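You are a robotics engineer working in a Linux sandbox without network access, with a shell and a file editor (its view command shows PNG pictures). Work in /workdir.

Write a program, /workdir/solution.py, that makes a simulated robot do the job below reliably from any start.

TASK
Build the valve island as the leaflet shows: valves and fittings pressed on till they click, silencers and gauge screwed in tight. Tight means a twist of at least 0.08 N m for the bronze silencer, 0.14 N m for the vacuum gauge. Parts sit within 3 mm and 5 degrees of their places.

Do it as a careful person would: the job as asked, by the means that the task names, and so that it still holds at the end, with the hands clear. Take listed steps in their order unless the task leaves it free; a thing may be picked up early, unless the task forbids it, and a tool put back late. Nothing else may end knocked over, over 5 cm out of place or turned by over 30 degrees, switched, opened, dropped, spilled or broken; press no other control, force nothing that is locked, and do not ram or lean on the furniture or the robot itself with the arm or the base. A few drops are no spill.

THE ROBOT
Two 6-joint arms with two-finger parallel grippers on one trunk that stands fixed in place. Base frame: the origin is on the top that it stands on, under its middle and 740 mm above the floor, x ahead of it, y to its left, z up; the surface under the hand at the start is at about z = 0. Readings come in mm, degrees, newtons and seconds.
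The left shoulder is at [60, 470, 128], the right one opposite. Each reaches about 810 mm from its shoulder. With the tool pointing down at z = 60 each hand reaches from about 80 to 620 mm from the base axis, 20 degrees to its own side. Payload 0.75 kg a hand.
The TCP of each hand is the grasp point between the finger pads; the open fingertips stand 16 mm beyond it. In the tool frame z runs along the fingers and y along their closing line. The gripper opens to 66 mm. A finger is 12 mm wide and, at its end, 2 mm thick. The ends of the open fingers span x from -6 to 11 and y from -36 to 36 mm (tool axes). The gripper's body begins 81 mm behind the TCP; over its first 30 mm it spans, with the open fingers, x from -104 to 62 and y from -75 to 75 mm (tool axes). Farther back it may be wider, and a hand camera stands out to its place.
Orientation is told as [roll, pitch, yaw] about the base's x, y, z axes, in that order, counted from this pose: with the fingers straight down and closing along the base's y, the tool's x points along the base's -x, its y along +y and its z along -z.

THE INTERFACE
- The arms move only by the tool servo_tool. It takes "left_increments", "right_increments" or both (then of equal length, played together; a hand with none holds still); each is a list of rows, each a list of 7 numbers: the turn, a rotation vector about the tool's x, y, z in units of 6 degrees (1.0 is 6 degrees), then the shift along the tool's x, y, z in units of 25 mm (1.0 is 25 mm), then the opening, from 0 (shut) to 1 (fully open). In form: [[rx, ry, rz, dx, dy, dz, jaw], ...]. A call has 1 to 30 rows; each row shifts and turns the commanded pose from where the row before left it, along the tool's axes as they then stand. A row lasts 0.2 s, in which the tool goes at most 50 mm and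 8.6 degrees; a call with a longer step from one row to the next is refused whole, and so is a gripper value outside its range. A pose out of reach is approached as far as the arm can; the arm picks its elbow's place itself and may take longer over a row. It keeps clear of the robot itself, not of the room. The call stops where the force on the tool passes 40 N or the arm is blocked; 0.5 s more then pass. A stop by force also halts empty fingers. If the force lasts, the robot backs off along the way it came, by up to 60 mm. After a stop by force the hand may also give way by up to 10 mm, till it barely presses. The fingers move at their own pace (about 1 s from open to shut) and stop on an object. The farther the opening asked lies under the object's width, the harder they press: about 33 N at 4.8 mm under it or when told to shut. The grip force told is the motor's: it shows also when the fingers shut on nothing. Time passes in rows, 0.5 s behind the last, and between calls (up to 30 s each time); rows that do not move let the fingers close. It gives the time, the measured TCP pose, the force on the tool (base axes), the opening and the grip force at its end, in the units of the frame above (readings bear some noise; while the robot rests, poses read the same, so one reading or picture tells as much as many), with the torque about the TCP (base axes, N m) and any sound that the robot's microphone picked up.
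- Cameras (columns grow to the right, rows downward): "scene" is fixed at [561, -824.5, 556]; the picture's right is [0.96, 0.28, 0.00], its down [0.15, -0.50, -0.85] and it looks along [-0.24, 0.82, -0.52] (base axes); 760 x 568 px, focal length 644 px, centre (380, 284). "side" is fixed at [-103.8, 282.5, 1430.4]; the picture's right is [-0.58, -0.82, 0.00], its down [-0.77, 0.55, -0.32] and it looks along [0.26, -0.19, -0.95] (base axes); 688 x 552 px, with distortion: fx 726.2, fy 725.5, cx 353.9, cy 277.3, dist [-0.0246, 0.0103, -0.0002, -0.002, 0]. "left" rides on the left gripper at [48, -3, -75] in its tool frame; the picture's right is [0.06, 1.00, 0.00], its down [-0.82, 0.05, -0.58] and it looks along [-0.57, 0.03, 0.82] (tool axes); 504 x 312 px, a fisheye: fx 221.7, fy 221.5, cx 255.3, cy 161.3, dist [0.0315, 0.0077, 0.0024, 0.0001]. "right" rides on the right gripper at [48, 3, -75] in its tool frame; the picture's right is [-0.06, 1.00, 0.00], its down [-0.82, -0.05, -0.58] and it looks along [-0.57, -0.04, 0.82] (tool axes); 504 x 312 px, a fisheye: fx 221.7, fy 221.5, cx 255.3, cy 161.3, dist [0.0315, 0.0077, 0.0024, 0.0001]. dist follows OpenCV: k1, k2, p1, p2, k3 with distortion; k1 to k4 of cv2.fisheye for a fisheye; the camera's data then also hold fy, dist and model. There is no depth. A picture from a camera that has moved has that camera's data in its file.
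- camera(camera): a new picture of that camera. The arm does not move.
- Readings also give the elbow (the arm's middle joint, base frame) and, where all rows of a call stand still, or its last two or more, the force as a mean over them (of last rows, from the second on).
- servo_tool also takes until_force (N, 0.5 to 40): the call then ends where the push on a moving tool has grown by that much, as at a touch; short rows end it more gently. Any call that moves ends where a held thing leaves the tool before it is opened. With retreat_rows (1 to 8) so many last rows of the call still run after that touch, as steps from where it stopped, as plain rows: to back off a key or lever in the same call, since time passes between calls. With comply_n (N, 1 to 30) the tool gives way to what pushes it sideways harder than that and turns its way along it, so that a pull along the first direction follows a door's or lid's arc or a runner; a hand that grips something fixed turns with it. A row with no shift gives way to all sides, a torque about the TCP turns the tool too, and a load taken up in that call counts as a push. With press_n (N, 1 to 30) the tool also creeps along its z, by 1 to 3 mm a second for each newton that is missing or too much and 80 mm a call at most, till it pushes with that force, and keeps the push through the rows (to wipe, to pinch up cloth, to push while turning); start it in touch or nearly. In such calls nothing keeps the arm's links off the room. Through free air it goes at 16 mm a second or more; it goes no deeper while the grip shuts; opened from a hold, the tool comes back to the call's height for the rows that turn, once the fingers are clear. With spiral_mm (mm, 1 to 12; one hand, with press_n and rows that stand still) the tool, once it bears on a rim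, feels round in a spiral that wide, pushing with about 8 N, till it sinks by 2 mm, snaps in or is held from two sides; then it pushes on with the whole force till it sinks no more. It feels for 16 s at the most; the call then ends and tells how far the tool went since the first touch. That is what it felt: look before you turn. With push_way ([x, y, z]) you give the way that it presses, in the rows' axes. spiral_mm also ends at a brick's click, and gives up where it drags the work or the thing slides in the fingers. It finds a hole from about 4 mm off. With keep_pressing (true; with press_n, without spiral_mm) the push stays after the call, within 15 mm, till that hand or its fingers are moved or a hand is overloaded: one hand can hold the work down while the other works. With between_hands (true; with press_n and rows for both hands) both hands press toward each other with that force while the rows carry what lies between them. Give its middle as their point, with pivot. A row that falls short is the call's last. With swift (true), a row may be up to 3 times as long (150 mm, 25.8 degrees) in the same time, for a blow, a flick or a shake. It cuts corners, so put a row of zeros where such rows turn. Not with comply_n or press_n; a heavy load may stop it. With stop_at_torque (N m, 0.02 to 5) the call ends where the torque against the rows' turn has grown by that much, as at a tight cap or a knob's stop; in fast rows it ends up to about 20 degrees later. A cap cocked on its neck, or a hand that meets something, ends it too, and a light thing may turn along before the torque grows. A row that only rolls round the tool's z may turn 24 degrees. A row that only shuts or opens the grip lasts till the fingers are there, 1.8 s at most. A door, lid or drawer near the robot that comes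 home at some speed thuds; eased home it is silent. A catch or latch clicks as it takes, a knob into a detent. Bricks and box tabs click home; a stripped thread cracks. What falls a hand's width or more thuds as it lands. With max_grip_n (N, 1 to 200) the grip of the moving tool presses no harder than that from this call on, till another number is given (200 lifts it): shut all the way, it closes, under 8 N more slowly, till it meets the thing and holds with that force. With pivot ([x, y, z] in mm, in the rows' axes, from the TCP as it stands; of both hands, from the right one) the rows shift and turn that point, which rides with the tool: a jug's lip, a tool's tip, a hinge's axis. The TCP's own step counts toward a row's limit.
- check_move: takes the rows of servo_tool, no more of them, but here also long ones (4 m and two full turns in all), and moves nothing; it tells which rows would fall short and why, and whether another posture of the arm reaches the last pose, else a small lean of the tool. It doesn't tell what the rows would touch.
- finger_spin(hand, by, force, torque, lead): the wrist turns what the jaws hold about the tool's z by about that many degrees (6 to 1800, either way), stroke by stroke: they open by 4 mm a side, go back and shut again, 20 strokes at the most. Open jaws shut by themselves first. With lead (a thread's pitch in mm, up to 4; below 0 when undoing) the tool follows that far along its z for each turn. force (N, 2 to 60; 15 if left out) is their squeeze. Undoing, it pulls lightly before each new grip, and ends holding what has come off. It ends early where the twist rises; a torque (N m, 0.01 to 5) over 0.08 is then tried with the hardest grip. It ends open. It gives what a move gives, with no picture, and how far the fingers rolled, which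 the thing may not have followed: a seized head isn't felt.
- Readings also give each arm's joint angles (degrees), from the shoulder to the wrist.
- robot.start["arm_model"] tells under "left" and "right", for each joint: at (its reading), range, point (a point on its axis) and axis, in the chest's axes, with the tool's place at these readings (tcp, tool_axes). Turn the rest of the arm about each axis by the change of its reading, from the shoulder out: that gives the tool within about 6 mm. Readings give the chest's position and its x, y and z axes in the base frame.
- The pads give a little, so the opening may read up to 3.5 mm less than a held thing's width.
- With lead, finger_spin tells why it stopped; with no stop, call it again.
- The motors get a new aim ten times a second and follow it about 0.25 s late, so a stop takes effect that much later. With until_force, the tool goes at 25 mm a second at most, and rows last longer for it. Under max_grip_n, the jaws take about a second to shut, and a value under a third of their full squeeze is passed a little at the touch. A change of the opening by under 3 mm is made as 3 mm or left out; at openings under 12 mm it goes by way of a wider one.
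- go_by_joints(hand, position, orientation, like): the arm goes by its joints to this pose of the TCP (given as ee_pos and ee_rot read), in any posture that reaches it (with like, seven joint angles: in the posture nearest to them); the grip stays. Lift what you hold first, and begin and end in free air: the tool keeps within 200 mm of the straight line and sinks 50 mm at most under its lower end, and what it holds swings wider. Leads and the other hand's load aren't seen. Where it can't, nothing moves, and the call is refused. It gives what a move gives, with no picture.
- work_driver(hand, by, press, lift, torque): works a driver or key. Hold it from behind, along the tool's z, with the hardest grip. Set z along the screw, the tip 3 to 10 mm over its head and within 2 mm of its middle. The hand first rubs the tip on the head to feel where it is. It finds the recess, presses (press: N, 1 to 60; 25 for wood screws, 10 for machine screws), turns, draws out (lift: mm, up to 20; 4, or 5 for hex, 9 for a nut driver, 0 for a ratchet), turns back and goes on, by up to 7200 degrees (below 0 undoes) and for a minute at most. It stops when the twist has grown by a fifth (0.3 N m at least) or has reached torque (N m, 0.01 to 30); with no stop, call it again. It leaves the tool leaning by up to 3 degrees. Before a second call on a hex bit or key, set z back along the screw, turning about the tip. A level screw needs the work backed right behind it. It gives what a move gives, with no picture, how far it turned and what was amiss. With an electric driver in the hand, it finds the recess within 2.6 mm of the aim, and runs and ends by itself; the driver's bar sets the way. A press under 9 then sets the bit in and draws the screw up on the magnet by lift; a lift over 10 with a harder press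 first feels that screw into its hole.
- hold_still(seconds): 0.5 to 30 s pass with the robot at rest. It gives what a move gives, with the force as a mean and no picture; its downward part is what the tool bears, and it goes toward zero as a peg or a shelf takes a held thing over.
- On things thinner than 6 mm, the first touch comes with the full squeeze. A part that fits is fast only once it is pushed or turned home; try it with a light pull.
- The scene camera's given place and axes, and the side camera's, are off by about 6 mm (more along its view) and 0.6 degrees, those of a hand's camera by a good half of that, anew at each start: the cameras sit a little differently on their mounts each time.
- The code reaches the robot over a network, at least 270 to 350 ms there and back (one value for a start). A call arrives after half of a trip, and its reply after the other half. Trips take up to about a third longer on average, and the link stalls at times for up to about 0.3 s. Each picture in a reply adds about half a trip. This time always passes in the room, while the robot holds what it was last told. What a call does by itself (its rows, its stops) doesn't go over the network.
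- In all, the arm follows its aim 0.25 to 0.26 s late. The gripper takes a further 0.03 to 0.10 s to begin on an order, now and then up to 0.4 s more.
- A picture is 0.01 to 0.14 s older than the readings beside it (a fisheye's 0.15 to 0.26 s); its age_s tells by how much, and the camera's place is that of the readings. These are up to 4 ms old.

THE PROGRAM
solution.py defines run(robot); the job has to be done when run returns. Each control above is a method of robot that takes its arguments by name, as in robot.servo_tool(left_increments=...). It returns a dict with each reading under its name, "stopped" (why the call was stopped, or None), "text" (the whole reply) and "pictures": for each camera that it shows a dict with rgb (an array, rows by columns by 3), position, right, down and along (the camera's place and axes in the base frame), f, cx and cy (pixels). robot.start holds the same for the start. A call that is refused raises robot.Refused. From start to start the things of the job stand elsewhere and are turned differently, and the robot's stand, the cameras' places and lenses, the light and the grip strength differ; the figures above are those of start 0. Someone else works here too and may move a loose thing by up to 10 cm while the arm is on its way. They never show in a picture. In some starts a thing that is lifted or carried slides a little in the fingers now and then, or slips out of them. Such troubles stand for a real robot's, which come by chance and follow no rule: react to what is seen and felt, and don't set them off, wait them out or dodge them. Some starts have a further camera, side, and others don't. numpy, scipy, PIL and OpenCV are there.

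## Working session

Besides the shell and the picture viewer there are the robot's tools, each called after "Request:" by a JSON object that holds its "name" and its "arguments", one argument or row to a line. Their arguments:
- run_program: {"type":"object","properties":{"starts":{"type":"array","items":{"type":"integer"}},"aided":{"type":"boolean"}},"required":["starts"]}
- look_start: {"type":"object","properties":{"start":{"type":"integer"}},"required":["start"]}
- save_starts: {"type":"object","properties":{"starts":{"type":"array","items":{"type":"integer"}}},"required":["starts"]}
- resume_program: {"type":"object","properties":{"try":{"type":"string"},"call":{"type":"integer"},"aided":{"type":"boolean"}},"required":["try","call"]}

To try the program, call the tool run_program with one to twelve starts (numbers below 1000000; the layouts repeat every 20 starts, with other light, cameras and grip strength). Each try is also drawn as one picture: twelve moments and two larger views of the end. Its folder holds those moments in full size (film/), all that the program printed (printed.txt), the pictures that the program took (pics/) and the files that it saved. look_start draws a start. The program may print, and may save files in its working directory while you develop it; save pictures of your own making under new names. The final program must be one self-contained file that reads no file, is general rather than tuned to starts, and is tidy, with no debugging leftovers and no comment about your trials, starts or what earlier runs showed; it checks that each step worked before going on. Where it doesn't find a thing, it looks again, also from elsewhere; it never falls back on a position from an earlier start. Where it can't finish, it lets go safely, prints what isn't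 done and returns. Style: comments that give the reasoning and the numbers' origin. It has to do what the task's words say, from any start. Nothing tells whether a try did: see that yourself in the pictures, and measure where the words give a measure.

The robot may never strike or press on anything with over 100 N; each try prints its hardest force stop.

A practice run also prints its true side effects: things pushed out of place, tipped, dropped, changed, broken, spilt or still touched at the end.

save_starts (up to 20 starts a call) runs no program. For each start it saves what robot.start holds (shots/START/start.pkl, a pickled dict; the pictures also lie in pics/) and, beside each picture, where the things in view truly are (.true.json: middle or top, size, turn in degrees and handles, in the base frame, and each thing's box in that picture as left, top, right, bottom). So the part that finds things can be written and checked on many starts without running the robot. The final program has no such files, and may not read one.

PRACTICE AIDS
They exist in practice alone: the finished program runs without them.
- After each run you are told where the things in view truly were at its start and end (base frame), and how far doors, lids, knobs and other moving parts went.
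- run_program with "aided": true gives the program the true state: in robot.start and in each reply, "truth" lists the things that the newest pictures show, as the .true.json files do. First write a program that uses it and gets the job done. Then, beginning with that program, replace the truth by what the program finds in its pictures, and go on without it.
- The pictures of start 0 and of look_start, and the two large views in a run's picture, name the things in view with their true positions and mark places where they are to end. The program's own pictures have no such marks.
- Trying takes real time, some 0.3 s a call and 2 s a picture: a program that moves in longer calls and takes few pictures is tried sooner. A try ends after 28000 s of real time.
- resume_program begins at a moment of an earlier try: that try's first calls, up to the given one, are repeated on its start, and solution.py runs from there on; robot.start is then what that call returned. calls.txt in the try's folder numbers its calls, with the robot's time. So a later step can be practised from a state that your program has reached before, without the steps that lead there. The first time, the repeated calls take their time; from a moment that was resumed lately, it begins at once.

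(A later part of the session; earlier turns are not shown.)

```bash
cd /workdir && cat src/i_look*
```

```text
# ---------------------------------------------------------------- looking round

class Part:
    def __init__(self, kind, pose):
        self.kind, self.pose = kind, pose
        self.views = []         # close pictures of it as it lies now
        self.seat = None        # the number of the seat that it is on
        self.fast = False       # whether it is pressed home or screwed tight
        self.clicked = False    # whether its click has been heard
        self.pressed = 0        # how often it has been pressed from above
        self.turned = 0         # by how many degrees it has been screwed in
        self.checked = False    # whether it has been seen in its place since

    @property
    def middle(self):
        return apply(self.pose, self.kind.middle)

    def overlaps(self, kind, pose):
        """Whether another part at pose would take up some of this one's space, more than by merely touching it."""
        return self.kind.shape.inside(apply(inverse(self.pose) @ pose, kind.skin), 1.5).any(0).mean() > 0.3


def bodies_of(solids, pose):
    return [apply(pose, solid.corners) for solid in solids if not solid.flat]


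def grid(xs, ys, step, z=0.0):
    return np.stack(np.meshgrid(np.arange(xs[0], xs[1] + 1, step), np.arange(ys[0], ys[1] + 1, step), z, indexing="ij"),
                    -1).reshape(-1, 3)


def level(pose):
    """The nearest pose that stands flat on the bench."""
    return shift(*pose[:2, 3]) @ rot_z(heading(pose[:3, 0]))


def distance(points, point):
    """As seen from above."""
    return np.linalg.norm((np.asarray(points) - point)[..., :2], axis=-1)


# The post between the arms, and their feet.
ROBOT = [slabs((0, -200, 100, -70, 70), (900, -200, 100, -70, 70))] + [
    rod(radius, 0, top, "black", 60, y, 12).corners for y in (-470, 470) for radius, top in ((112, 25), (82, 170))]


def walls(ahead, left):
    """The bench stands in a corner. No wall can be nearer than the left arm's foot."""
    left = max(left, 580)
    return [slabs((0, ahead, 840, -1000, 1000), (900, ahead, 840, -1000, 1000)),
            slabs((0, -200, 840, left, 1000), (900, -200, 840, left, 1000))]


class Lookout:
    """Keeps track of what stands where, and takes the cameras round to find out."""

    def __init__(self, robot):
        self.arms = [Arm(robot, "left"), Arm(robot, "right")]
        self.parts, self.furniture, self.sightings = [], {}, {}
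        self.block, self.leaflet, self.walls = None, [], []
        self.unseen = 130.0     # how high things may stand where they have not been seen: a height, or a map of heights

    def room(self, without=None, parts=None):
        bodies = ROBOT + self.walls + self.leaflet + ([] if self.block is None else bodies_of(BLOCK.solids, self.block))
        for name, pose in self.furniture.items():
            bodies += bodies_of(FURNITURE[name][0].solids + FURNITURE[name][1], pose)
        for part in self.parts if parts is None else parts:
            bodies += [] if part is without else bodies_of(part.kind.shape.solids, part.pose)
        return Room(self.unseen, bodies)

    def blockers(self, point, without=None):
        """The shapes, with their poses, that may hide something near a point."""
        return ([(part.kind.shape, part.pose) for part in self.parts if part is not without and distance(part.middle, point) < 130]
                + [(FURNITURE[name][0], pose) for name, pose in self.furniture.items() if distance(pose[:3, 3], point) < 260])

    def park(self, arm, room):
        """Takes an arm ahead of its own shoulder, where it is out of the other one's way."""
        q = arm.joints_for(shift(280, -SIGN[arm.side] * 440, 230) @ FINGERS_DOWN)
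        if np.abs(arm.q - q).max() > 10:
            room.travel(arm, q, FULL_GAP)

    def take_turn(self, arm, room):
        self.park(self.arms[arm is self.arms[0]], room)

    def look_at(self, targets, count, distances=(105, 140), arm=None, taken=(), gaps=(FULL_GAP,)):
        """New pictures, so that with those taken each of the targets is seen from count sides."""
        room, targets = self.room(), np.reshape(targets, (-1, 3))
        # Of two arms that are about as near, the one that is at work already looks.
        for arm in [arm] if arm else sorted(self.arms, key=lambda arm: distance(targets.mean(0), shoulder_of(arm.side))
                                            + 0.3 * distance(targets.mean(0), arm.tool[:3, 3])):
            views = []
            for number, q in enumerate(room.viewpoints(arm, targets, count, distances, taken)):
                self.take_turn(arm, room)
                room.travel(arm, q, gaps[number % len(gaps)])
                views.append(arm.look())
            if views:
                break
        return views

    def look_closely(self, point, count):
        """Pictures of a point from count sides. Where the arms can't get near enough, they look from farther off."""
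        views = self.look_at(point, count)
        return views if len(views) > 1 else views + self.look_at(point, count, (150, 220), taken=views)

    # ---- the first look round

    def survey(self):
        """Calibrates the arms and finds all that is on the bench."""
        views = self.find_block()
        self.leaflet = [self.find_leaflet(views)]
        self.unseen = 130.0
        views += self.look_over_bench(views)
        for arm in self.arms:
            arm.grey = tray_grey([view for view in views if view.arm is arm])
        for name in FURNITURE:
            self.find_furniture(name, views, shift(360, self.block[1, 3] + FURNITURE[name][2]) @ rot_z(-90), (60, 60, 14))
        self.walls, self.unseen = self.find_walls(views), 0.0
        self.spot_parts(views, self.bench(4))
        self.sightings = {}

    def bench(self, step):
        """Places all over the bench, as far as the arms reach."""
        return grid((140, 700), self.block[1, 3] + np.array([-540, 540]), step)

    def look_over_bench(self, taken=()):
        views, places = [], self.bench(40) + [10, 0, 15]
        places = places[(places[:, 0] < 680) & (Room(0, ROBOT + self.leaflet).height(places) < 1)]
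        for arm in self.arms[::-1]:
            views += self.look_at(places[SIGN[arm.side] * (self.block[1, 3] - places[:, 1]) > 0], 3, (190, 250), arm, taken)
        return views

    def sight_block(self, views, spans):
        """Looks for the block in each picture that has not shown it yet, and calibrates the arms on all sightings."""
        guess = shift(390, 0) @ rot_z(-90) if self.block is None else self.block
        for view in views:
            view.update()
            # A camera that is not calibrated yet sees the bench as sloping, by up to 6 degrees.
            for slope in () if view in self.sightings else (np.eye(4), rot_x(4), rot_x(-4), rot_y(4), rot_y(-4)):
                pose, share, covariance = sweep([view], BLOCK, guess @ slope, spans, (15, 15, 15, 6, 6, 6))
                if share > 0.64:
                    self.sightings[view] = inverse(view.camera) @ pose, covariance
                    self.block = pose if self.block is None else self.block
                    break
        while self.sightings:
            self.block, misses = calibrate(self.arms, self.sightings, self.block)
            print("  calibrated", to_vector(self.block)[[0, 1, 5]], len(misses), misses.mean().round(2), misses.max().round(2))  #DBG
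            if misses.max() < 3:
                break
            del self.sightings[list(self.sightings)[misses.argmax()]]

    def find_block(self):
        """Finds the block and calibrates both arms on it, first from far and then from near. Returns the pictures."""
        anywhere = (150, 250, 30)
        self.sight_block([arm.look() for arm in self.arms], anywhere)
        for arm in self.arms:
            arm.resync()
        for arm in self.arms:
            if self.block is None:
                self.sight_block(self.look_at(grid((330, 430), (-150, 150), 100), 2, (300, 350), arm), anywhere)
        if self.block is None:
            raise Trouble("the manifold block is not to be seen")
        # Beside the block lie only parts, 62 mm high at the most. Behind it, the leaflet leans somewhere. Till they are
        # seen, the walls are taken to be some 50 mm nearer than the bench's size lets expect.
        x, y = self.block[:2, 3]
        self.unseen = np.where((np.abs(Room.places() - [x, y, 0]) < [150, 330, 1]).all(-1), 65, self.unseen)
        self.leaflet = [slabs((0, x + 85, 840, y - 260, y + 260), (270, x + 240, 840, y - 260, y + 260))]
        self.walls = walls(690, y + 610)
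        ends = apply(self.block, [[-130, 0, BLOCK_TOP], [0, 0, BLOCK_TOP], [130, 0, BLOCK_TOP]])
        for arm in self.arms:
            views = []
            for targets, count, distances in ((ends, 2, (240, 300)), (ends[1], 9, (140, 220)), (ends, 8, (160, 260))):
                if sum(view.arm is arm for view in self.sightings) < 9:
                    # Where the fingers show at two openings tells where the camera sits.
                    views += self.look_at(targets, count, distances, arm, gaps=(FULL_GAP, 40))
                    arm.finger_mount = find_mount(views)
                    self.sight_block(views, (40, 40, 8) if count == 2 else (20, 20, 4))
            if sum(view.arm is arm for view in self.sightings) < 6:
                raise Trouble("the %s arm can't be calibrated" % arm.side)
        for view in self.sightings:
            view.update()
        return list(self.sightings)

    def find_leaflet(self, views):
        """The leaflet and its stand as one body. If it is not made out, the body takes in all where it may be."""
        guess = shift(*self.block[:3, 3] + [150, 0, 0]) @ LEAFLET_LEAN
        for attempt in range(2):
            best = sorted(views, key=lambda view: -len(view.outline(LEAFLET, guess)[0]))[:8]
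            pose, share, _ = sweep(best, LEAFLET, guess, (70, 80, 12), (8, 8, 8, 2, 2, 4))
            print("  leaflet", round(share, 2), pose[:3, 3])  #DBG
            if share > 0.65:
                board = apply(pose, slabs((2, -214, 214, -4, 305)))
                return np.vstack([board, board * [1, 1, 0], board[board[:, 2] > 100] * [1, 1, 0] + [60, 0, 0]])
            views = views + self.look_at(apply(guess, [[-200, 30, 30], [200, 30, 30]]), 2, (250, 330))
        return self.leaflet[0]

    def find_furniture(self, name, views, guess, spans):
        """Finds a tray or the tote within spans of a guess. If the pictures don't show it, more are taken."""
        shape = FURNITURE[name][0]
        for attempt in range(3):
            pose, share, _ = sweep(best_views(views, shape, guess), shape, guess, spans, (8, 8, 1, 0.3, 0.3, 3))
            print("  furniture", name, round(share, 2), to_vector(pose)[[0, 1, 2, 5]])  #DBG
            if share > 0.48 - 0.05 * attempt:
                self.furniture[name] = level(pose)
                return
            views, spans = views + self.look_at(apply(guess, grid((-80, 80), (-100, 100), 80)), 3, (220, 300)), (120, 120, 30)
        raise Trouble("the %s is not to be seen" % name)

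    def find_walls(self, views):
        """The walls, 20 mm inside of where the bench's wood is seen to reach."""
        y, extents = self.block[1, 3], []
        for axis, places in enumerate((grid((690, 900), (y - 500, y + 500), 10), grid((530, 690), (y + 610, y + 900), 10))):
            wood = np.sort(places[colour_votes(["wood"], 3, places, views, self.leaflet) > 0.5, axis])
            extents.append(max([places[0, axis], *wood[:-4] - 20]))
        return walls(*extents)

    # ---- the parts

    def missing(self, kind):
        return len(kind.seats) - sum(part.kind is kind for part in self.parts)

    def spot_parts(self, views, cells, on_block=False):
        """Seeks the missing parts over some cells of the bench, in pictures already taken."""
        bare = self.room(parts=[])
        # The block, the tote, the hoses and the like have the parts' colours, too.
        known = ROBOT[1:] + self.leaflet + ([] if on_block else bodies_of(BLOCK.solids[:2], self.block))
        known += [body for name in ("tote", "hose tray") for body in bodies_of(FURNITURE[name][0].solids + FURNITURE[name][1],
                                                                               self.furniture[name])]
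        for kind in filter(self.missing, KINDS):
            free = cells[self.room().height(cells) < (50 if on_block else 24)]
            points = np.vstack([free + np.outer(bare.floor(free) + height, UP) for height in (6, 12, 22)])
            votes = colour_votes(kind.telltale, kind.blur, points, views,
                                 known + [body for part in self.parts for body in bodies_of(part.kind.shape.solids, part.pose)])
            fits = []
            for _ in range(self.missing(kind) + 6):
                if sum(merit > 0.72 for merit, _ in fits) >= self.missing(kind) or votes.max(initial=0) < 0.1:
                    break
                seed = points[votes.argmax()]
                votes[distance(points, seed) < 2.2 * kind.blur + 4] = 0
                near = bare.showing(views, seed, 4)
                if len(near) > 1:
                    pose, merit = search(kind, seed, near, bare.floor(seed))
                    if not any(other.overlaps(kind, pose) and best > merit - 0.1 for best, other in fits):
                        fits.append((merit, Part(kind, pose)))
            for merit, found in sorted(fits, key=lambda fit: -fit[0]):
                if self.missing(kind) and merit > 0.55 and not any(part.overlaps(kind, found.pose) for part in self.parts):
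                    print("  spotted", kind.name, found.middle, round(merit, 2))  #DBG
                    self.parts.append(found)

    def measure(self, part, views, guess=None):
        """A part's pose in pictures, if it is about where it was or where it is guessed, and the merit of that fit."""
        kind, blockers, guess = part.kind, self.blockers(part.middle, part), part.pose if guess is None else guess
        about, spread = shift(*kind.middle), np.array([4, 4, 4, 10, 10, 10.0])
        fits = [refine(kind, guess, views, (3, 3, 3, 6, 6, 12), about, blockers)]
        if fits[0][1] < 0.7:
            fits.append(locate(kind, jostle(np.tile(guess, (1000, 1, 1)), spread, about), views, spread, about, blockers))
        if fits[-1][1] < 0.7:
            heart = (guess @ kind.heart)[:3, 3]
            fits.append(search(kind, heart, views, self.room(parts=[]).floor(heart), blockers))
        pose, merit = fits[0]
        for other, other_merit in fits[1:]:
            if other_merit > merit + 0.05 and not any(each.overlaps(kind, other) for each in self.parts if each is not part):
                pose, merit = other, other_merit
        return pose, merit

    def examine(self, part):
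        """Measures a loose part in close pictures, and with it what is near."""
        views = self.look_closely(part.middle, 3)
        pose, merit = self.measure(part, views)
        print("    examine", part.kind.name, round(merit, 2), apply(pose, part.kind.middle), round(part.kind.apart(pose, part.pose), 1))  #DBG
        if merit < 0.55:
            raise Trouble("a %s is not where it was" % part.kind.name)
        part.pose, part.views = pose, views
        # The calibration errs by a millimetre or two from place to place, but alike for things that lie together.
        for name, pose in self.furniture.items():
            about = shift(*apply(inverse(pose), part.middle)[:2])
            if (np.abs(about[:2, 3]) < FURNITURE[name][0].solids[0].outline.max(0) + 45).all():
                pose, share, _ = fit_edges(views, FURNITURE[name][0], pose, (2, 2, 1.5, 0.3, 0.3, 0.5), about=about,
                                           blockers=[(each.kind.shape, each.pose) for each in self.parts
                                                     if distance(each.middle, part.middle) < 130])
                print("      near", name, round(share, 2), to_vector(inverse(self.furniture[name] @ about) @ pose @ about)[:3])  #DBG
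                if share > 0.5:
                    self.furniture[name] = level(pose)
        for other in self.parts:
            if other is not part and other.seat is None and distance(other.middle, part.middle) < 80:
                near = self.room(parts=[part]).showing(views, other.middle, 3)
                if len(near) > 1:
                    pose, merit = self.measure(other, near)
                    print("      near", other.kind.name, round(merit, 2), round(other.kind.apart(pose, other.pose), 1))  #DBG
                    if merit > 0.65:
                        other.pose = pose

    def local_block(self, views, point, hidden_by=()):
        """The block's pose as pictures show it round a point on it. A push may have slid it by some millimetres."""
        about = inverse(self.block) @ shift(*point)
        blockers = [*hidden_by, *((part.kind.shape, part.pose) for part in self.parts if part.seat is not None)]
        block, share, _ = fit_edges(views, BLOCK, self.block, (1.2, 1.2, 0.5, 0.2, 0.2, 0.3), about=about, blockers=blockers)
        if share < 0.6:
            other, other_share, _ = sweep(views, BLOCK, self.block, (10, 10, 2), (4, 4, 0.5, 0.2, 0.2, 2), blockers)
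            print("      block wide", round(share, 2), round(other_share, 2), to_vector(inverse(self.block @ about) @ other @ about))  #DBG
            if other_share > max(share + 0.12, 0.5):
                block, share = other, other_share
                self.move_block(block)
        print("    block", round(share, 2), to_vector(inverse(self.block @ about) @ block @ about))  #DBG
        if share < 0.4:
            raise Trouble("the manifold block is not where it was")
        return block

    def move_block(self, pose):
        """Notes a new place of the block; what is on it has gone along."""
        if distance(apply(pose, BLOCK.points), apply(self.block, BLOCK.points)).max() > 2.5:
            for part in self.parts:
                if part.seat is not None:
                    part.pose = level(pose) @ inverse(self.block) @ part.pose
            self.block = level(pose)

    def review(self, centre, radius):
        """Looks anew at all that lies within radius of a place, since something there is not as it was."""
        self.unseen = np.where(distance(Room.places(), centre) < radius + 60, 100, 0)
        try:
            if radius > 400:
                views = self.look_over_bench()
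            else:
                places = self.bench(50)
                places = places[(distance(places, centre) < radius) & (Room(0, ROBOT + self.leaflet).height(places) < 1)]
                views = self.look_at(np.vstack([places, centre * [1, 1, 0]]) + [0, 0, 15], 3, (180, 240))
            for name, pose in self.furniture.items():
                shape = FURNITURE[name][0]
                if (distance(pose[:3, 3], centre) < radius + 60
                        and fit_edges(best_views(views, shape, pose), shape, pose, (2, 2, 1, 0.3, 0.3, 1))[1] < 0.45):
                    self.find_furniture(name, views, pose, (110, 110, 30))
            if distance(self.block[:3, 3], centre) < radius + 100:
                self.follow_block(views)
        finally:
            self.unseen = 0.0
        bare = self.room(parts=[])
        for part in [part for part in self.parts if part.seat is None and distance(part.middle, centre) < radius]:
            near = bare.showing(views, part.middle, 4)
            part.views = []
            if len(near) > 1:
                part.pose, merit = self.measure(part, near)
                if merit < 0.55:
                    print("    gone", part.kind.name, part.middle, round(merit, 2))  #DBG
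                    self.parts.remove(part)
        cells = self.bench(4)
        for on_block in (False, True):
            self.spot_parts(views, cells[distance(cells, centre) < radius + 40], on_block)

    def follow_block(self, views):
        """Finds the block again, in case it has been moved."""
        def fit(spans, riders=()):
            return sweep(best_views(views, BLOCK, self.block), BLOCK, self.block, spans, (8, 8, 1, 0.3, 0.3, 3), riders)[:2]

        pose, share = fit((5, 5, 2), [(part.kind.shape, part.pose) for part in self.parts if part.seat is not None])
        if share < 0.45:
            pose, share = max((pose, share), fit((110, 110, 30)), key=lambda found: found[1])
        print("    follow block", round(share, 2), to_vector(inverse(self.block) @ pose))  #DBG
        if share > 0.35:
            self.move_block(pose)
```

```bash
cd /workdir && cat src/b_arm*
```

```text
# ---------------------------------------------------------------- the arms

# Link lengths as robot.start["arm_model"] gives them. Its third joint is fixed and left out.
UPPER_ARM = np.array([59.55, 0.0, 300.0])
FOREARM, WRIST_TO_TCP = 300.0, 199.7
# The joints' ranges less 4 degrees, cut so that the arm is never quite stretched or folded, nor its wrist straight.
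JOINT_LOW = np.array([-171.0, -100, 30, -130, 12, -171])
JOINT_HIGH = np.array([171.0, 66, 160, 130, 122, 171])
FOLDED = 150        # with the elbow bent farther, the hand may meet the arm's own foot
SIGN = {"left": -1, "right": 1}         # the left arm counts its waist and its two rolls the other way round
FULL_GAP = 66.0
FINGERTIP = np.array([3.4, 0.0, 15.3])      # in the tool's frame: the tips lie a little to the camera's side of the TCP


def shoulder_of(side):
    return np.array([60.0, -470.0 * SIGN[side], 128.0])


def links(side, q):
    """The frames of the upper arm (at the shoulder), the forearm (at the elbow), the wrist and the tool."""
    s = SIGN[side]
    upper = shift(*shoulder_of(side)) @ rot_z(s * q[0]) @ rot_y(q[1])
    fore = upper @ shift(*UPPER_ARM) @ rot_y(q[2])
    wrist = fore @ shift(z=FOREARM) @ rot_z(s * q[3])
    return upper, fore, wrist, wrist @ rot_y(q[4]) @ rot_z(s * q[5]) @ shift(z=WRIST_TO_TCP)


def forward(side, q):
    return links(side, q)[3]


def jacobian(side, q):
    """Columns: the TCP's shift (mm) and the tool's turn (degrees) for a degree of each joint."""
    upper, fore, wrist, tool = links(side, q)
    s = SIGN[side]
    axes = np.array([[0, 0, s], upper[:3, 1], fore[:3, 1], s * wrist[:3, 2], wrist[:3, 1], s * tool[:3, 2]])
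    points = np.array([f[:3, 3] for f in (upper, upper, fore, wrist, wrist, wrist)])
    return np.vstack([np.radians(np.cross(axes, tool[:3, 3] - points)).T, axes.T])


def backward(side, tools):
    """Joint angles (elbow up, wrist not flipped) for one tool pose or a stack of them; NaN where out of reach."""
    s = SIGN[side]
    wrist = tools[..., :3, 3] - WRIST_TO_TCP * tools[..., :3, 2] - shoulder_of(side)
    waist = np.arctan2(wrist[..., 1], wrist[..., 0])
    upper, crook = np.linalg.norm(UPPER_ARM), np.arctan2(UPPER_ARM[0], UPPER_ARM[2])
    cos_bend = ((wrist ** 2).sum(-1) - upper ** 2 - FOREARM ** 2) / (2 * upper * FOREARM)
    bend = np.arccos(np.where(np.abs(cos_bend) < 1, cos_bend, np.nan))
    lean = (np.arctan2(np.hypot(wrist[..., 0], wrist[..., 1]), wrist[..., 2])
            - np.arctan2(FOREARM * np.sin(bend), upper + FOREARM * cos_bend))
    cw, sw, cp, sp = np.cos(waist), np.sin(waist), np.cos(lean + bend), np.sin(lean + bend)
    fore = np.stack([np.stack(row, -1) for row in
                     ((cw * cp, sw * cp, -sp), (-sw, cw, 0 * cw), (cw * sp, sw * sp, cp))], -2)
    m = fore @ tools[..., :3, :3]
    return np.degrees(np.stack([s * waist, lean - crook, bend + crook, s * np.arctan2(m[..., 1, 2], m[..., 0, 2]),
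                                np.arccos(np.clip(m[..., 2, 2], -1, 1)),
                                s * np.arctan2(m[..., 2, 1], -m[..., 2, 0])], -1))


class Arm:
    """One arm. It keeps three things apart: the command, the motors' readings and the true joint angles.

    The true angles are the readings plus six offsets, which calibrate() finds. The readings trail the command by
    the sag and the friction of each joint; moves add that trail to the command beforehand.
    """

    def __init__(self, robot, side):
        self.robot, self.side = robot, side
        self.offset = np.zeros(6)
        self.heard = set()                      # the sounds during its calls
        self.failures = []                      # tool poses at which a grip has failed
        self.take(robot.start)
        self.jaw = min(1.0, (self.gap + 0.5) / FULL_GAP)
        self.command = self.q.copy()
        self.way = np.zeros(6)                  # the way each joint went last
        picture = robot.start["pictures"][side]
        axes = Rotation.from_matrix(np.array([picture["right"], picture["down"], picture["along"]]).T).as_matrix()
        self.told_mount = inverse(self.tool) @ make_pose(axes, picture["position"])
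        self.mount = self.finger_mount = self.told_mount        # the camera in the tool's frame

    def take(self, reply):
        """Notes a reply's readings. The joint angles come rounded to 0.1 degrees, so the pose refines them."""
        self.reply = reply
        rough = np.delete(reply[self.side + "_joint angles"], 2)
        turn = Rotation.from_euler("xyz", reply[self.side + "_ee_rot"], degrees=True).as_matrix()
        tool = forward(self.side, rough)
        miss = np.r_[reply[self.side + "_ee_pos"] - tool[:3, 3],
                     Rotation.from_matrix(turn @ FINGERS_DOWN[:3, :3] @ tool[:3, :3].T).as_rotvec(degrees=True)]
        weight = np.array([1, 1, 1, 3, 3, 3.0])
        rows = np.vstack([jacobian(self.side, rough) * weight[:, None], 3 * np.eye(6)])
        self.q = rough + np.linalg.lstsq(rows, np.r_[miss * weight, np.zeros(6)], rcond=None)[0]
        self.gap = reply[self.side + "_finger_gap"]
        self.force = np.array(reply[self.side + "_contact_force"])
        self.heard |= set(re.findall(r"\w+", str(reply.get("heard") or "")))

    @property
    def tool(self):
        return forward(self.side, self.q + self.offset)

    def joints_for(self, tools):
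        return backward(self.side, tools) - self.offset

    def trail(self, q, way):
        """Reading minus command for joints that come to rest after going the given ways (+1, -1).

        The numbers are a fit to a hundred free moves. Only the shoulder's depend on the posture, by the torque
        (N m) with which the arm's weight loads it.
        """
        upper, fore, wrist, tool = links(self.side, q)
        out = unit(np.cross(upper[:3, 1], [0, 0, 1.0]))
        elbow, hand, tcp = ((f[:3, 3] - upper[:3, 3]) @ out / 1000 for f in (fore, wrist, tool))
        load = 9.81 * (0.78 * elbow + 0.92 * hand + 0.36 * tcp)
        rising = np.array([-0.17, -0.25 + 0.07 * load, -0.2, -0.25, -0.25, -0.28])
        falling = np.array([0.17, 0.8 + 0.215 * load, 1.05, 0.25, 0.35, 0.28])
        return np.where(way > 0, rising, np.where(way < 0, falling, (rising + falling) / 2))

    def call(self, control, **arguments):
        try:
            self.take(getattr(self.robot, control)(**arguments))
        except self.robot.Refused as refusal:
            raise Trouble("the robot refused a move (%s)" % refusal) from None
        return self.reply

    def play(self, commands, rest=0, **options):
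        """Sends joint commands as rows, one or more to each, and tells whether all of them were carried out."""
        rows, q = [], self.command
        for goal in commands:
            parts = 1
            while True:
                tools = [forward(self.side, q + (goal - q) * i / parts) for i in range(parts + 1)]
                steps = np.array([to_vector(inverse(a) @ b) for a, b in zip(tools, tools[1:])])
                # A row may go 50 mm and 8.6 degrees.
                if np.linalg.norm(steps[:, :3], axis=1).max() < 48 and np.linalg.norm(steps[:, 3:], axis=1).max() < 8.4:
                    break
                parts += 1
            rows += [[*(step[3:] / 6), *(step[:3] / 25), self.jaw] for step in steps]
            q = goal
        rows += [[0, 0, 0, 0, 0, 0, self.jaw]] * rest
        for first in range(0, len(rows), 30):
            chunk = [[float(v) for v in row] for row in rows[first:first + 30]]
            reply = self.call("servo_tool", **{self.side + "_increments": chunk}, **options)
            if reply["stopped"] or "out of reach" in reply["text"]:
                "spiral_mm" in options or print("   STOP", [l for l in reply["text"].split("\n") if not l.startswith(("left", "right", "chest"))], self.force)  #DBG
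                self.lose_track()
                return False
        self.command = q
        return True

    def lose_track(self):
        """After a stop the robot has set the command anew, near to where the arm stands."""
        self.command, self.way = self.q.copy(), np.zeros(6)

    def follow(self, path, rest=0, **options):
        """Takes the readings along a path of joint angles, a row to each."""
        commands, q, way = [], self.q, self.way.copy()
        held = self.q - self.command
        for goal in path:
            going = np.abs(goal - q) > 0.02
            turning_back = going & (np.sign(goal - q) != way)
            way = np.where(going, np.sign(goal - q), way)
            held = np.where(going, self.trail(goal, way), held)
            if not commands and turning_back.any() and len(path) > 1:
                commands.append(q - held)       # takes up the friction first, so that all joints set off together
            commands.append(goal - held)
            q = goal
        done = self.play(commands, rest, **options)
        if done:
            self.way = way
        return done

    def glide(self, tool, step=6.0, **options):
        """Takes the tool to a pose in a straight line, by step mm a row."""
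        start = self.tool
        gap = to_vector(inverse(start) @ tool)
        count = int(np.ceil(max(np.linalg.norm(gap[:3]) / step, np.linalg.norm(gap[3:]) / min(step, 6.0), 1)))
        path = self.joints_for(np.array([between(start, tool, (i + 1) / count) for i in range(count)]))
        if not np.isfinite(path).all() or np.abs(np.diff(np.vstack([self.q, path]), axis=0)).max() > 40:
            raise Trouble("a straight move is out of reach")
        return self.follow(path, **options)

    def swing(self, goals, **options):
        """Goes through the given joint angles, straight in joint space, at up to 40 mm and 7.5 degrees a row."""
        path, q = [], self.q
        for goal in goals:
            tools = [forward(self.side, q + (goal - q) * i / 8) for i in range(9)]
            steps = np.array([to_vector(inverse(a) @ b) for a, b in zip(tools, tools[1:])])
            count = int(np.ceil(8 * max(np.linalg.norm(steps[:, :3], axis=1).max() / 40,
                                        np.linalg.norm(steps[:, 3:], axis=1).max() / 7.5, 0.1)))
            path += [q + (goal - q) * (i + 1) / count for i in range(count)]
            q = goal
        return self.follow(path, **options)

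    def nudge(self, step):
        """Shifts the tool by step (mm, base frame), at 3 mm a row."""
        turn = np.linalg.solve(jacobian(self.side, self.q + self.offset), np.r_[step, 0, 0, 0])
        way = np.sign(turn) * (np.abs(turn) > 0.03)
        # A joint first has to cross what is left of its friction. That is known only to some tenths of a degree.
        turn += way * np.maximum(way * (self.q - self.command - self.trail(self.q, way)) - [0.12, 0.35, 0.35, 0.3, 0.3, 0.3], 0)
        self.way = np.where(way, way, self.way)
        rows = int(np.linalg.norm(step) / 3) + 1
        return self.play([self.command + turn * (i + 1) / rows for i in range(rows)])

    def bear(self, tool, force):
        """Has the tool push straight down with about force newtons, keeping to the vertical through a pose.

        The joints are springs. Just lowering the command would push sideways too, so each joint is wound up by the
        torque that the push needs of it. Their stiffness (N m a radian) is a fit to the readings of 600 pushes, in
        which the shoulder gave way by a further 0.3 degrees.
        """
        q = self.joints_for(raised(tool, self.tool[2, 3] - tool[2, 3]))
        torques = -force * np.degrees(jacobian(self.side, q + self.offset)[2]) / 1000
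        command = q - self.trail(q, np.zeros(6)) + np.degrees(torques / [230, 215, 325, 80, 115, 15]) + [0, 0.3, 0, 0, 0, 0]
        return self.play(np.linspace(self.command, command, 3)[1:], rest=1)

    def funnel(self, tool, way, point=FINGERTIP, length=12.0):
        """Brings a point of the tool exactly to its place, coming along way from about length mm off.

        A joint that turns back must first cross its friction, which makes corrections on the spot futile. So the hand
        comes in by ever smaller steps, each aimed anew, on the slant that best keeps the three big joints turning.
        """
        goal = apply(tool, point)
        slants = np.array([length * (np.array([x, y, 0]) / 4 - way) for x, y in unit(np.indices((5, 5)).reshape(2, -1).T - 2.0)])
        turns = np.linalg.solve(jacobian(self.side, self.joints_for(tool) + self.offset), np.c_[slants, 0 * slants].T)
        slant = slants[np.argmax(np.nan_to_num(np.abs(turns[:3].T) * [2, 1, 1]).min(1))]
        tools = np.array([shift(*slant * share) @ tool for share in (1.4, 1.4, 1.2, 1.0)])
        self.resync()
        if not np.isfinite(self.joints_for(tools)).all() or not self.follow(self.joints_for(tools)):
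            raise Trouble("the arm can't come near")
        for share in (0.65, 0.35, 0.15, 0.0):
            if not self.nudge(goal + slant * share - apply(self.tool, point)):
                raise Trouble("the arm was stopped")
        print("      funnel", apply(self.tool, point) - goal, to_vector(inverse(tool) @ self.tool)[3:])  #DBG
        return apply(self.tool, point) - goal

    def descend(self, tool, way=UP, point=FINGERTIP, step=4.0):
        """Lowers a point of the tool to its place by steps that are each aimed anew. Returns how far it stays short.

        Where the hand bears on something, the soft arm's command goes on. It stops at 5 mm of that, some 8 N.
        """
        def miss():
            return apply(self.tool, point) - apply(tool, point)

        lag = 0
        for _ in range(int(miss() @ way / step) + 4):
            height = miss() @ way
            if lag > 5 or height < 1:
                break
            down = min(height, step + step / 2 * (height < 1.5 * step))
            if not self.nudge(-0.7 * (miss() - height * way) - down * way):
                break
            lag = max(lag + down - (height - miss() @ way), 0)
            print("    lower", miss(), self.force, *self.heard)  #DBG
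        return miss() @ way

    def relax(self):
        """Brings the command back to where the arm stands, so that it presses on nothing."""
        self.play([self.q - self.trail(self.q, np.zeros(6))])
        self.way = np.zeros(6)

    def roll(self, degrees):
        """Rolls the tool about its z, by up to 24 degrees a row. Returns the motor's twist at the end, in N m.

        The robot ends the roll if the fingers slip far on what they hold; the twist then counts as without bounds.
        """
        count = max(int(np.ceil(abs(degrees) / 23)), 1)
        reply = self.call("servo_tool", **{self.side + "_increments": [[0, 0, float(degrees) / count / 6, 0, 0, 0, self.jaw]] * count})
        self.command = self.command + [0, 0, 0, 0, 0, degrees * SIGN[self.side]]
        if reply["stopped"] or "out of reach" in reply["text"]:
            print("   STOP", reply["stopped"])  #DBG
            self.lose_track()
            if "left the tool" in reply["text"]:
                return np.inf
            raise Trouble("the wrist was stopped")
        return float(-self.tool[:3, 2] @ reply[self.side + "_torque"])

    def set_gap(self, gap, rows=1, **options):
        self.jaw = float(np.clip(gap / FULL_GAP, 0, 1))
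        self.play([], rows, **options)

    def resync(self):
        """Gives the command anew, as a whole. Summed up from many rows, it strays by some millimetres."""
        tool = forward(self.side, self.command)
        angles = Rotation.from_matrix((tool @ FINGERS_DOWN)[:3, :3]).as_euler("xyz", degrees=True)
        self.call("go_by_joints", hand=self.side, position=tool[:3, 3].tolist(), orientation=angles.tolist(),
                  like=np.insert(self.command, 2, 0).tolist())

    def seek(self, width):
        """Has the robot feel for a hole in a spiral of this width. That moves the command, so it is given anew."""
        down = (-forward(self.side, self.command)[2, :3]).tolist()
        self.play([], 2, press_n=8, spiral_mm=width, push_way=down)
        print("    seek", self.reply["clock"], [l[-22:] for l in self.reply["text"].split("\n") if "first touch" in l], bool(self.reply["stopped"]))  #DBG
        self.command, self.way = self.q - self.trail(self.q, np.zeros(6)), np.zeros(6)
        self.resync()

    def look(self):
        picture = self.robot.camera(camera=self.side)["pictures"][self.side]
        return View(picture, self)
```

```bash
cd /workdir && cat src/g_kind* && cat tmp/tilt_data.py && cat dev/dbg.py dev/e22.py build.sh
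```

```text
# ---------------------------------------------------------------- the kinds of parts

# Turns that lay the fingers' closing line along a part's x, y or z.
CLOSING = {"x": rot_z(90), "y": np.eye(4), "z": rot_x(90)}


def grip(point, closing, lean, depth):
    """The tool's pose in a part's frame when the fingertips reach depth beyond a point.

    The fingers close along one of the part's axes, and lean about that line by lean degrees from pointing down its z.
    """
    return shift(*point) @ CLOSING[closing] @ rot_y(lean) @ FINGERS_DOWN @ shift(*-FINGERTIP) @ shift(z=depth)


class Kind:
    """What is known of a kind of part.

    holds are rows of: point, closing, width, leans, depths (see grip), a cost, and a further cost for fitting it so.
    seats are its places on the block, and travel is how far the pegs or the port guide it there. rests are the poses
    in which it may be put on the bench, and perches further ones in which it may be found.
    It is spotted by its telltale colours, which cover some blur mm round a point at the height heart on its z.
    It is gripped with squeeze newtons, let go drop mm over its seat, and pressed from above at the point crown.
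    One that is screwed in is tight at twist N m, and is run down with a grip of clutch newtons.
    """

    def __init__(self, name, shape, holds, seats, travel, rests, telltale, blur, heart,
                 is_round=False, twins=(np.eye(4),), spins=(0,), perches=(), squeeze=200, drop=0.0, crown=None, twist=0.0, clutch=0):
        self.name, self.shape, self.travel, self.rests, self.is_round = name, shape, travel, rests, is_round
        self.telltale, self.blur, self.heart = telltale, blur, shift(z=heart)
        self.squeeze, self.drop, self.crown, self.twist, self.clutch = squeeze, drop, crown, twist, clutch
        self.lies = [*rests, *perches]
        self.seats = [shift(*seat) for seat in seats]
        self.twins, self.spins = np.array(twins), spins       # turns that leave it as it was; those that a hexagon needs
        self.corners = np.vstack([solid.corners for solid in shape.solids])
        self.middle = (self.corners.min(0) + self.corners.max(0)) / 2
        self.skin = np.vstack([skin(solid.corners, 4) for solid in shape.solids if not solid.flat])
        points, normals, colours, areas = shape.patches(100)
        self.patches = np.float32(points), np.float32(normals), np.array([LAYERS.index(c) for c in colours]), np.float32(areas)
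        rows = [(grip(point, closing, lean, depth) @ shift(*FINGERTIP) @ rot_z(half_turn) @ shift(*-FINGERTIP), width,
                 cost + 0.25 * (max(depths) - depth) + 2 * (0 < depth < 2), further + 2 * (abs(lean) > 55))
                for point, closing, width, leans, depths, cost, further in holds for lean in leans for depth in depths
                for half_turn in ((0,) if is_round and closing != "z" else (0, 180))]
        self.grips, self.widths, self.costs, self.fitting_costs = (np.array(column) for column in zip(*rows))
        # The camera, at (48, 0, -75) in the tool's frame, can't tell a round part's tilt from within 15 degrees of its axis.
        self.fitting_costs = self.fitting_costs + 3 * is_round * (unit((self.grips @ [48, 0, -75, 1])[:, :3] - self.middle)[:, 2] > 0.966)

    def tidy(self, pose):
        """The same placing of the part, told so that a seal's z points up and a round part's y lies level."""
        if self.is_round:
            return pose @ rot_z(np.degrees(np.arctan2(pose[2, 1], pose[2, 0])))
        return max((pose @ twin for twin in self.twins), key=lambda twin: round(twin[2, 2], 3))

    def apart(self, pose, other):
        """How far (mm) the part's ends lie apart in two poses."""
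        ends = self.corners * [0, 0, 1] if self.is_round else self.corners
        return min(np.linalg.norm(apply(pose @ twin, ends) - apply(other, ends), axis=1).max() for twin in self.twins)


LEANS = np.arange(-140, 141, 10)
SEAL_MIDDLE = shift(z=1.85)
# A seal is so thin that its grips count from the lower corner of the 10.3 mm wide fingertips.
SEALS = Kind("valve seal", SEAL,
             [((0, 0, low + 5.15 * abs(np.sin(np.radians(lean)))), closing, width, [lean], [0], 0.2 * (low + 1.5), 0)
              for low in (0.9, -1.5) for closing, width in (("x", 24), ("y", 56)) for lean in range(-50, 51, 10)],
             [(x, 18, BLOCK_TOP) for x in STATIONS[::-1]], 15, [np.eye(4)], ["seal"], 12, 2, squeeze=12, drop=3.0, crown=(0, 0, 3.7),
             twins=[SEAL_MIDDLE @ rot_z(a) @ rot_y(b) @ inverse(SEAL_MIDDLE) for a in (0, 180) for b in (0, 180)])
# Grips along z serve only to get a part out of a tight place. None of a valve's comes near its blue button.
# The higher up a part is gripped, the sooner it swivels in the fingers when it is pushed.
VALVES = Kind("solenoid valve", VALVE,
              [((0, 0, 20), "y", 56, LEANS, (3, 7), 0, 0), ((0, 6, 22), "x", 22, LEANS, (3, 7), 0, 0),
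               ((0, 0, 9), "y", 56, LEANS[np.abs(LEANS) > 45], (3, 7), 1.5, 0), ((0, 15.2, 40), "y", 25, LEANS, (3, 7), 2, 20),
               ((0, 15.2, 26.7), "z", 53.5, LEANS[np.abs(LEANS) > 50], (3, 7), 1, 0)],
              [(x, 18, BLOCK_TOP + 4) for x in STATIONS], 11,
              [np.eye(4), shift(z=11) @ rot_y(90), shift(z=11) @ rot_y(-90)], ["white", "black"], 14, 21, crown=(0, 9, 53.5))
FITTINGS = Kind("push-in fitting", FITTING,
                [((0, 0, 10), "y", 16, LEANS, (2, 4), 0, 0), ((0, 0, 5.7), "z", 30, [0], (1.5, 3.5), 1, 0)],
                [(x, FITTING_ROW, BLOCK_TOP) for x in STATIONS[::-1]], 10, [shift(z=8) @ rot_y(90)], ["blue"], 4, 19, True,
                crown=(0, 0, 20.8))
SILENCERS = Kind("bronze silencer", SILENCER,
                 [((0, 0, 18), "y", 19, LEANS, (1.5, 3, 5), 0, 0), ((0, 0, 25), "y", 19, LEANS, (1.5, 3, 5), 0.2, 0.5),
                  ((0, 0, 32), "y", 19, LEANS, (3, 5), 1, 2), ((0, 0, 15), "z", 46, [0], (1.5, 4), 1, 0)],
                 [(x, y, BLOCK_TOP) for x, y in SILENCER_PORTS], 8, [shift(z=10) @ rot_y(90)],
                 ["bronze", "brass"], 8, 18, True, spins=(0, 20, 40), crown=(0, 0, 37.8), twist=0.08, clutch=14)
GAUGES = Kind("vacuum gauge", GAUGE, [((0, 0, 24), "y", 42, LEANS, (3, 6), 0, 0), ((0, 0, 13.1), "z", 42, [0], (1.5, 4), 2, 0)],
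              [(*GAUGE_PORT, BLOCK_TOP)], 8, [shift(z=21) @ rot_y(90)],
              ["white", "black", "bronze", "tote"], 12, 26, True, spins=(0, 30),
              perches=[shift(z=8), shift(z=34) @ rot_y(180)], crown=(0, 0, 34), twist=0.14, clutch=10)
KINDS = (SEALS, VALVES, FITTINGS, SILENCERS, GAUGES)        # in the leaflet's order
import sys; sys.path.insert(0,'dev')
from off import *
import io, contextlib
K={k.name:k for k in KINDS}
def cases(run):
    L=load(run); cams=[e for e in L if e['kind']=='cam']; i=0
    while i<len(cams):
        e=cams[i]; tag='glance' if 'glance' in e['tag'] else 'inspect' if 'inspect' in e['tag'] else None
        grp=[e]
        while tag=='inspect' and i+1<len(cams) and 'inspect' in cams[i+1]['tag'] and cams[i+1]['clock']-cams[i]['clock']<15: i+=1; grp.append(cams[i])
        i+=1
        if not tag: continue
        seated=[p for p in e['parts'] if p[2] is not None]
        top=max(seated,key=lambda p:(list(K).index(p[0]),p[2]))
        if top[0]!='solenoid valve': continue
        j=Job.__new__(Job); j.block=e['block']; j.furniture=e['furniture']; j.parts=[]; j.walls=[]; j.leaflet=[]; j.unseen=0.0
        for n,p,s in e['parts']:
            P=Part(K[n],p); P.seat=s; j.parts.append(P)
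            if n==top[0] and s==top[2]: part=P
        T=[t for g in grp for t in g['truth']]
        b=[t for t in T if t['name']=='manifold block']; t=min([t for t in T if t['name']==top[0]],key=lambda t:np.linalg.norm(t['centre']-part.middle),default=None)
        if not b or t is None or np.linalg.norm(t['centre']-part.middle)>15: continue
        c=apply(inverse(shift(*b[0]['centre'][:2])@rot_z(b[0]['yaw'])@VALVES.seats[part.seat]),t['centre'])
        V=[view_of(g) for g in grp]
        for v,g in zip(V,grp): v.arm.grey=g['grey']
        yield tag,j,part,V,t.get('tilt',0),c
if __name__=='__main__':
    for run in sys.argv[1:]:
        for tag,j,part,V,tilt,c in cases(run):
            with contextlib.redirect_stdout(io.StringIO()): seat=j.local_block(V,part.middle)@VALVES.seats[part.seat]
            bl=j.blockers(part.middle,part)
            p0,m0=refine(VALVES,seat,V,(1,1,3,3,3,12) if tag=='glance' else (3,3,3,6,6,12),shift(*VALVES.middle),bl); o0=inverse(seat)@p0
            fits=[refine(VALVES,seat@rot_y(a),V,(0.4,0.7,2,2,6,2),np.eye(4),bl) for a in (-6,-3,0,3,6)]
            p1,m1=max(fits,key=lambda f:f[1]); o1=inverse(seat)@p1
            top=lambda o:np.degrees(apply(o,[0,15,53.5])[0]/53.5)
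            print(run[-2:],tag[0],len(V),part.seat,'true',tilt,'%.1f'%c[0],'| old %.1f top %.1f m %.2f | new %.1f top %.1f m %.2f'%(to_vector(o0)[4],top(o0),m0,to_vector(o1)[4],top(o1),m1),np.round([to_vector(inverse(seat)@f[0])[4] for f in fits],1),flush=True)


# ---- development only
import pickle, time, base64, zlib
np.set_printoptions(suppress=True, linewidth=170, precision=2)
LOG = []; ARMS = []; CALLS = [0]; RESUME = None; CAP = [3000]; STATES = None; ONLY = None
def note(kind, **k): LOG.append(dict(kind=kind, call=CALLS[0], **k))
def save(): pickle.dump(LOG, open('log.pkl', 'wb'))
def where():
    import sys
    f = sys._getframe(2); names = []
    while f and len(names) < 4: names.append(f.f_code.co_name); f = f.f_back
    return names
def look(self):
    o = self.robot.camera(camera=self.side); pic = o['pictures'][self.side]; CALLS[0] += 1
    m = getattr(JOB[0], 'move', None) if JOB else None
    note('cam', h=self.side, pic={k: v for k, v in pic.items() if k != 'rgb'}, q=self.q.copy(), gap=self.gap, offset=self.offset.copy(), mount=self.mount.copy(), told=self.told_mount,
         truth=o.get('truth'), tag=where(), clock=self.reply['clock'], grey=getattr(self, 'grey', None), held=m and (m.part.kind.name, m.held.copy(), m.goal.copy()),
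         parts=[(p.kind.name, p.pose.copy(), p.seat) for p in JOB[0].parts], block=JOB[0].block, furniture=dict(JOB[0].furniture))
    return View(pic, self)
Arm.look = look
_call = Arm.call
def call(self, control, **arguments):
    if self.reply['clock'] > CAP[0]: raise SystemError('time cap')
    r = _call(self, control, **arguments); CALLS[0] += 1
    if r.get('heard'): print('      heard', r['heard'], 'in', where()[1:4], r['clock'])
    note('call', h=self.side, control=control, args=arguments, reply={k: v for k, v in r.items() if k not in ('pictures', 'truth')}, command=self.command.copy(), q=self.q.copy(), offset=self.offset.copy(), tag=where())
    return r
Arm.call = call
ARM_KEYS = ('offset', 'mount', 'finger_mount', 'told_mount', 'grey', 'command', 'way', 'jaw', 'failures')
def note_state(self):
    import copy
    if self.move is None:
        note('state', state=copy.deepcopy(dict(job={k: getattr(self, k) for k in ('furniture', 'block', 'leaflet', 'walls', 'unseen')}, arms=[{k: getattr(a, k) for k in ARM_KEYS} for a in self.arms],
             parts=[(p.kind.name, p.pose, p.seat, p.fast, p.checked) for p in self.parts])))
        print('  [call %d pic %d]' % (CALLS[0], sum(e['kind'] == 'cam' for e in LOG)))
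Job.note_state = note_state
def restore(job, state):
    job.__dict__.update(state['job']); K = {k.name: k for k in KINDS}
    for a, s in zip(job.arms, state['arms']): a.__dict__.update(s)
    for name, pose, seat, fast, checked in state['parts']:
        p = Part(K[name], pose); p.seat, p.fast, p.checked = seat, fast, checked; job.parts.append(p)
JOB = []
_init = Job.__init__
def init(self, robot):
    JOB[:] = [self]
    pics = robot.start.setdefault('pictures', {})
    for h in ('left', 'right'):
        if h not in pics: pics[h] = robot.camera(camera=h)['pictures'][h]; note('skip'); CALLS[0] += 1
    _init(self, robot); ARMS[:] = self.arms
    note('start', start={k: v for k, v in robot.start.items() if k != 'pictures'}, pics={h: {k: v for k, v in p.items() if k != 'rgb'} for h, p in pics.items()})
Job.__init__ = init
_build = Job.build
def build(self):
    if STATES:
        key = np.r_[self.robot.start['left_ee_pos'], self.robot.start['right_ee_pos']]
        states = pickle.loads(zlib.decompress(base64.b64decode(STATES)))
        n = min(states, key=lambda n: np.abs(states[n]['key'] - key).max()); print('cached', n, np.abs(states[n]['key'] - key).max())
        restore(self, states[n]); self.focus = self.block[:3, 3]
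        for a in self.arms: a.resync()
        if ONLY: self.is_done = lambda kind, number, old=self.is_done: (KINDS.index(kind), number) not in ONLY or old(kind, number)
        return self.assemble()
    if RESUME is None: return _build(self)
    restore(self, pickle.loads(zlib.decompress(base64.b64decode(RESUME)))); self.focus = self.block[:3, 3]; self.assemble()
Job.build = build
run2 = run
def run(robot):
    try: run2(robot)
    except Exception:
        import traceback; print(traceback.format_exc()[-900:])
    finally: save(); print('cpu', time.process_time(), 'clock', max(a.reply['clock'] for a in ARMS)); print(' ' * 3000)
def truth_of(view_arm, name, near):
    t = [t for t in (LOG and [e for e in LOG if e['kind'] == 'cam'][-1]['truth'] or []) if t['name'] == name]
    t = min(t, key=lambda t: np.linalg.norm(np.subtract(t['centre'], near)), default=None)
    return t if t and np.linalg.norm(np.subtract(t['centre'], near)) < 20 else None
CAP[0]=3600
def _true(name):
    old=getattr(Job,name)
    def new(self, part, *a):
        try: old(self, part, *a)
        finally:
            t=truth_of(None, part.kind.name, part.middle)
            if t: print('    TRUE', name, t['centre'], 'tilt', t.get('tilt',0))
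    setattr(Job,name,new)
_true('glance'); _true('inspect')
#!/bin/bash
# usage: build.sh [dev files...]   (without dev files the lines marked #DBG are left out)
cd /workdir; cat src/*.py > dev/lib.py
if [ $# -gt 0 ]; then cat src/*.py "$@" > solution.py; else cat src/*.py | grep -v '#DBG' > solution.py; fi
python3 -c "import ast;ast.parse(open('solution.py').read())"
```

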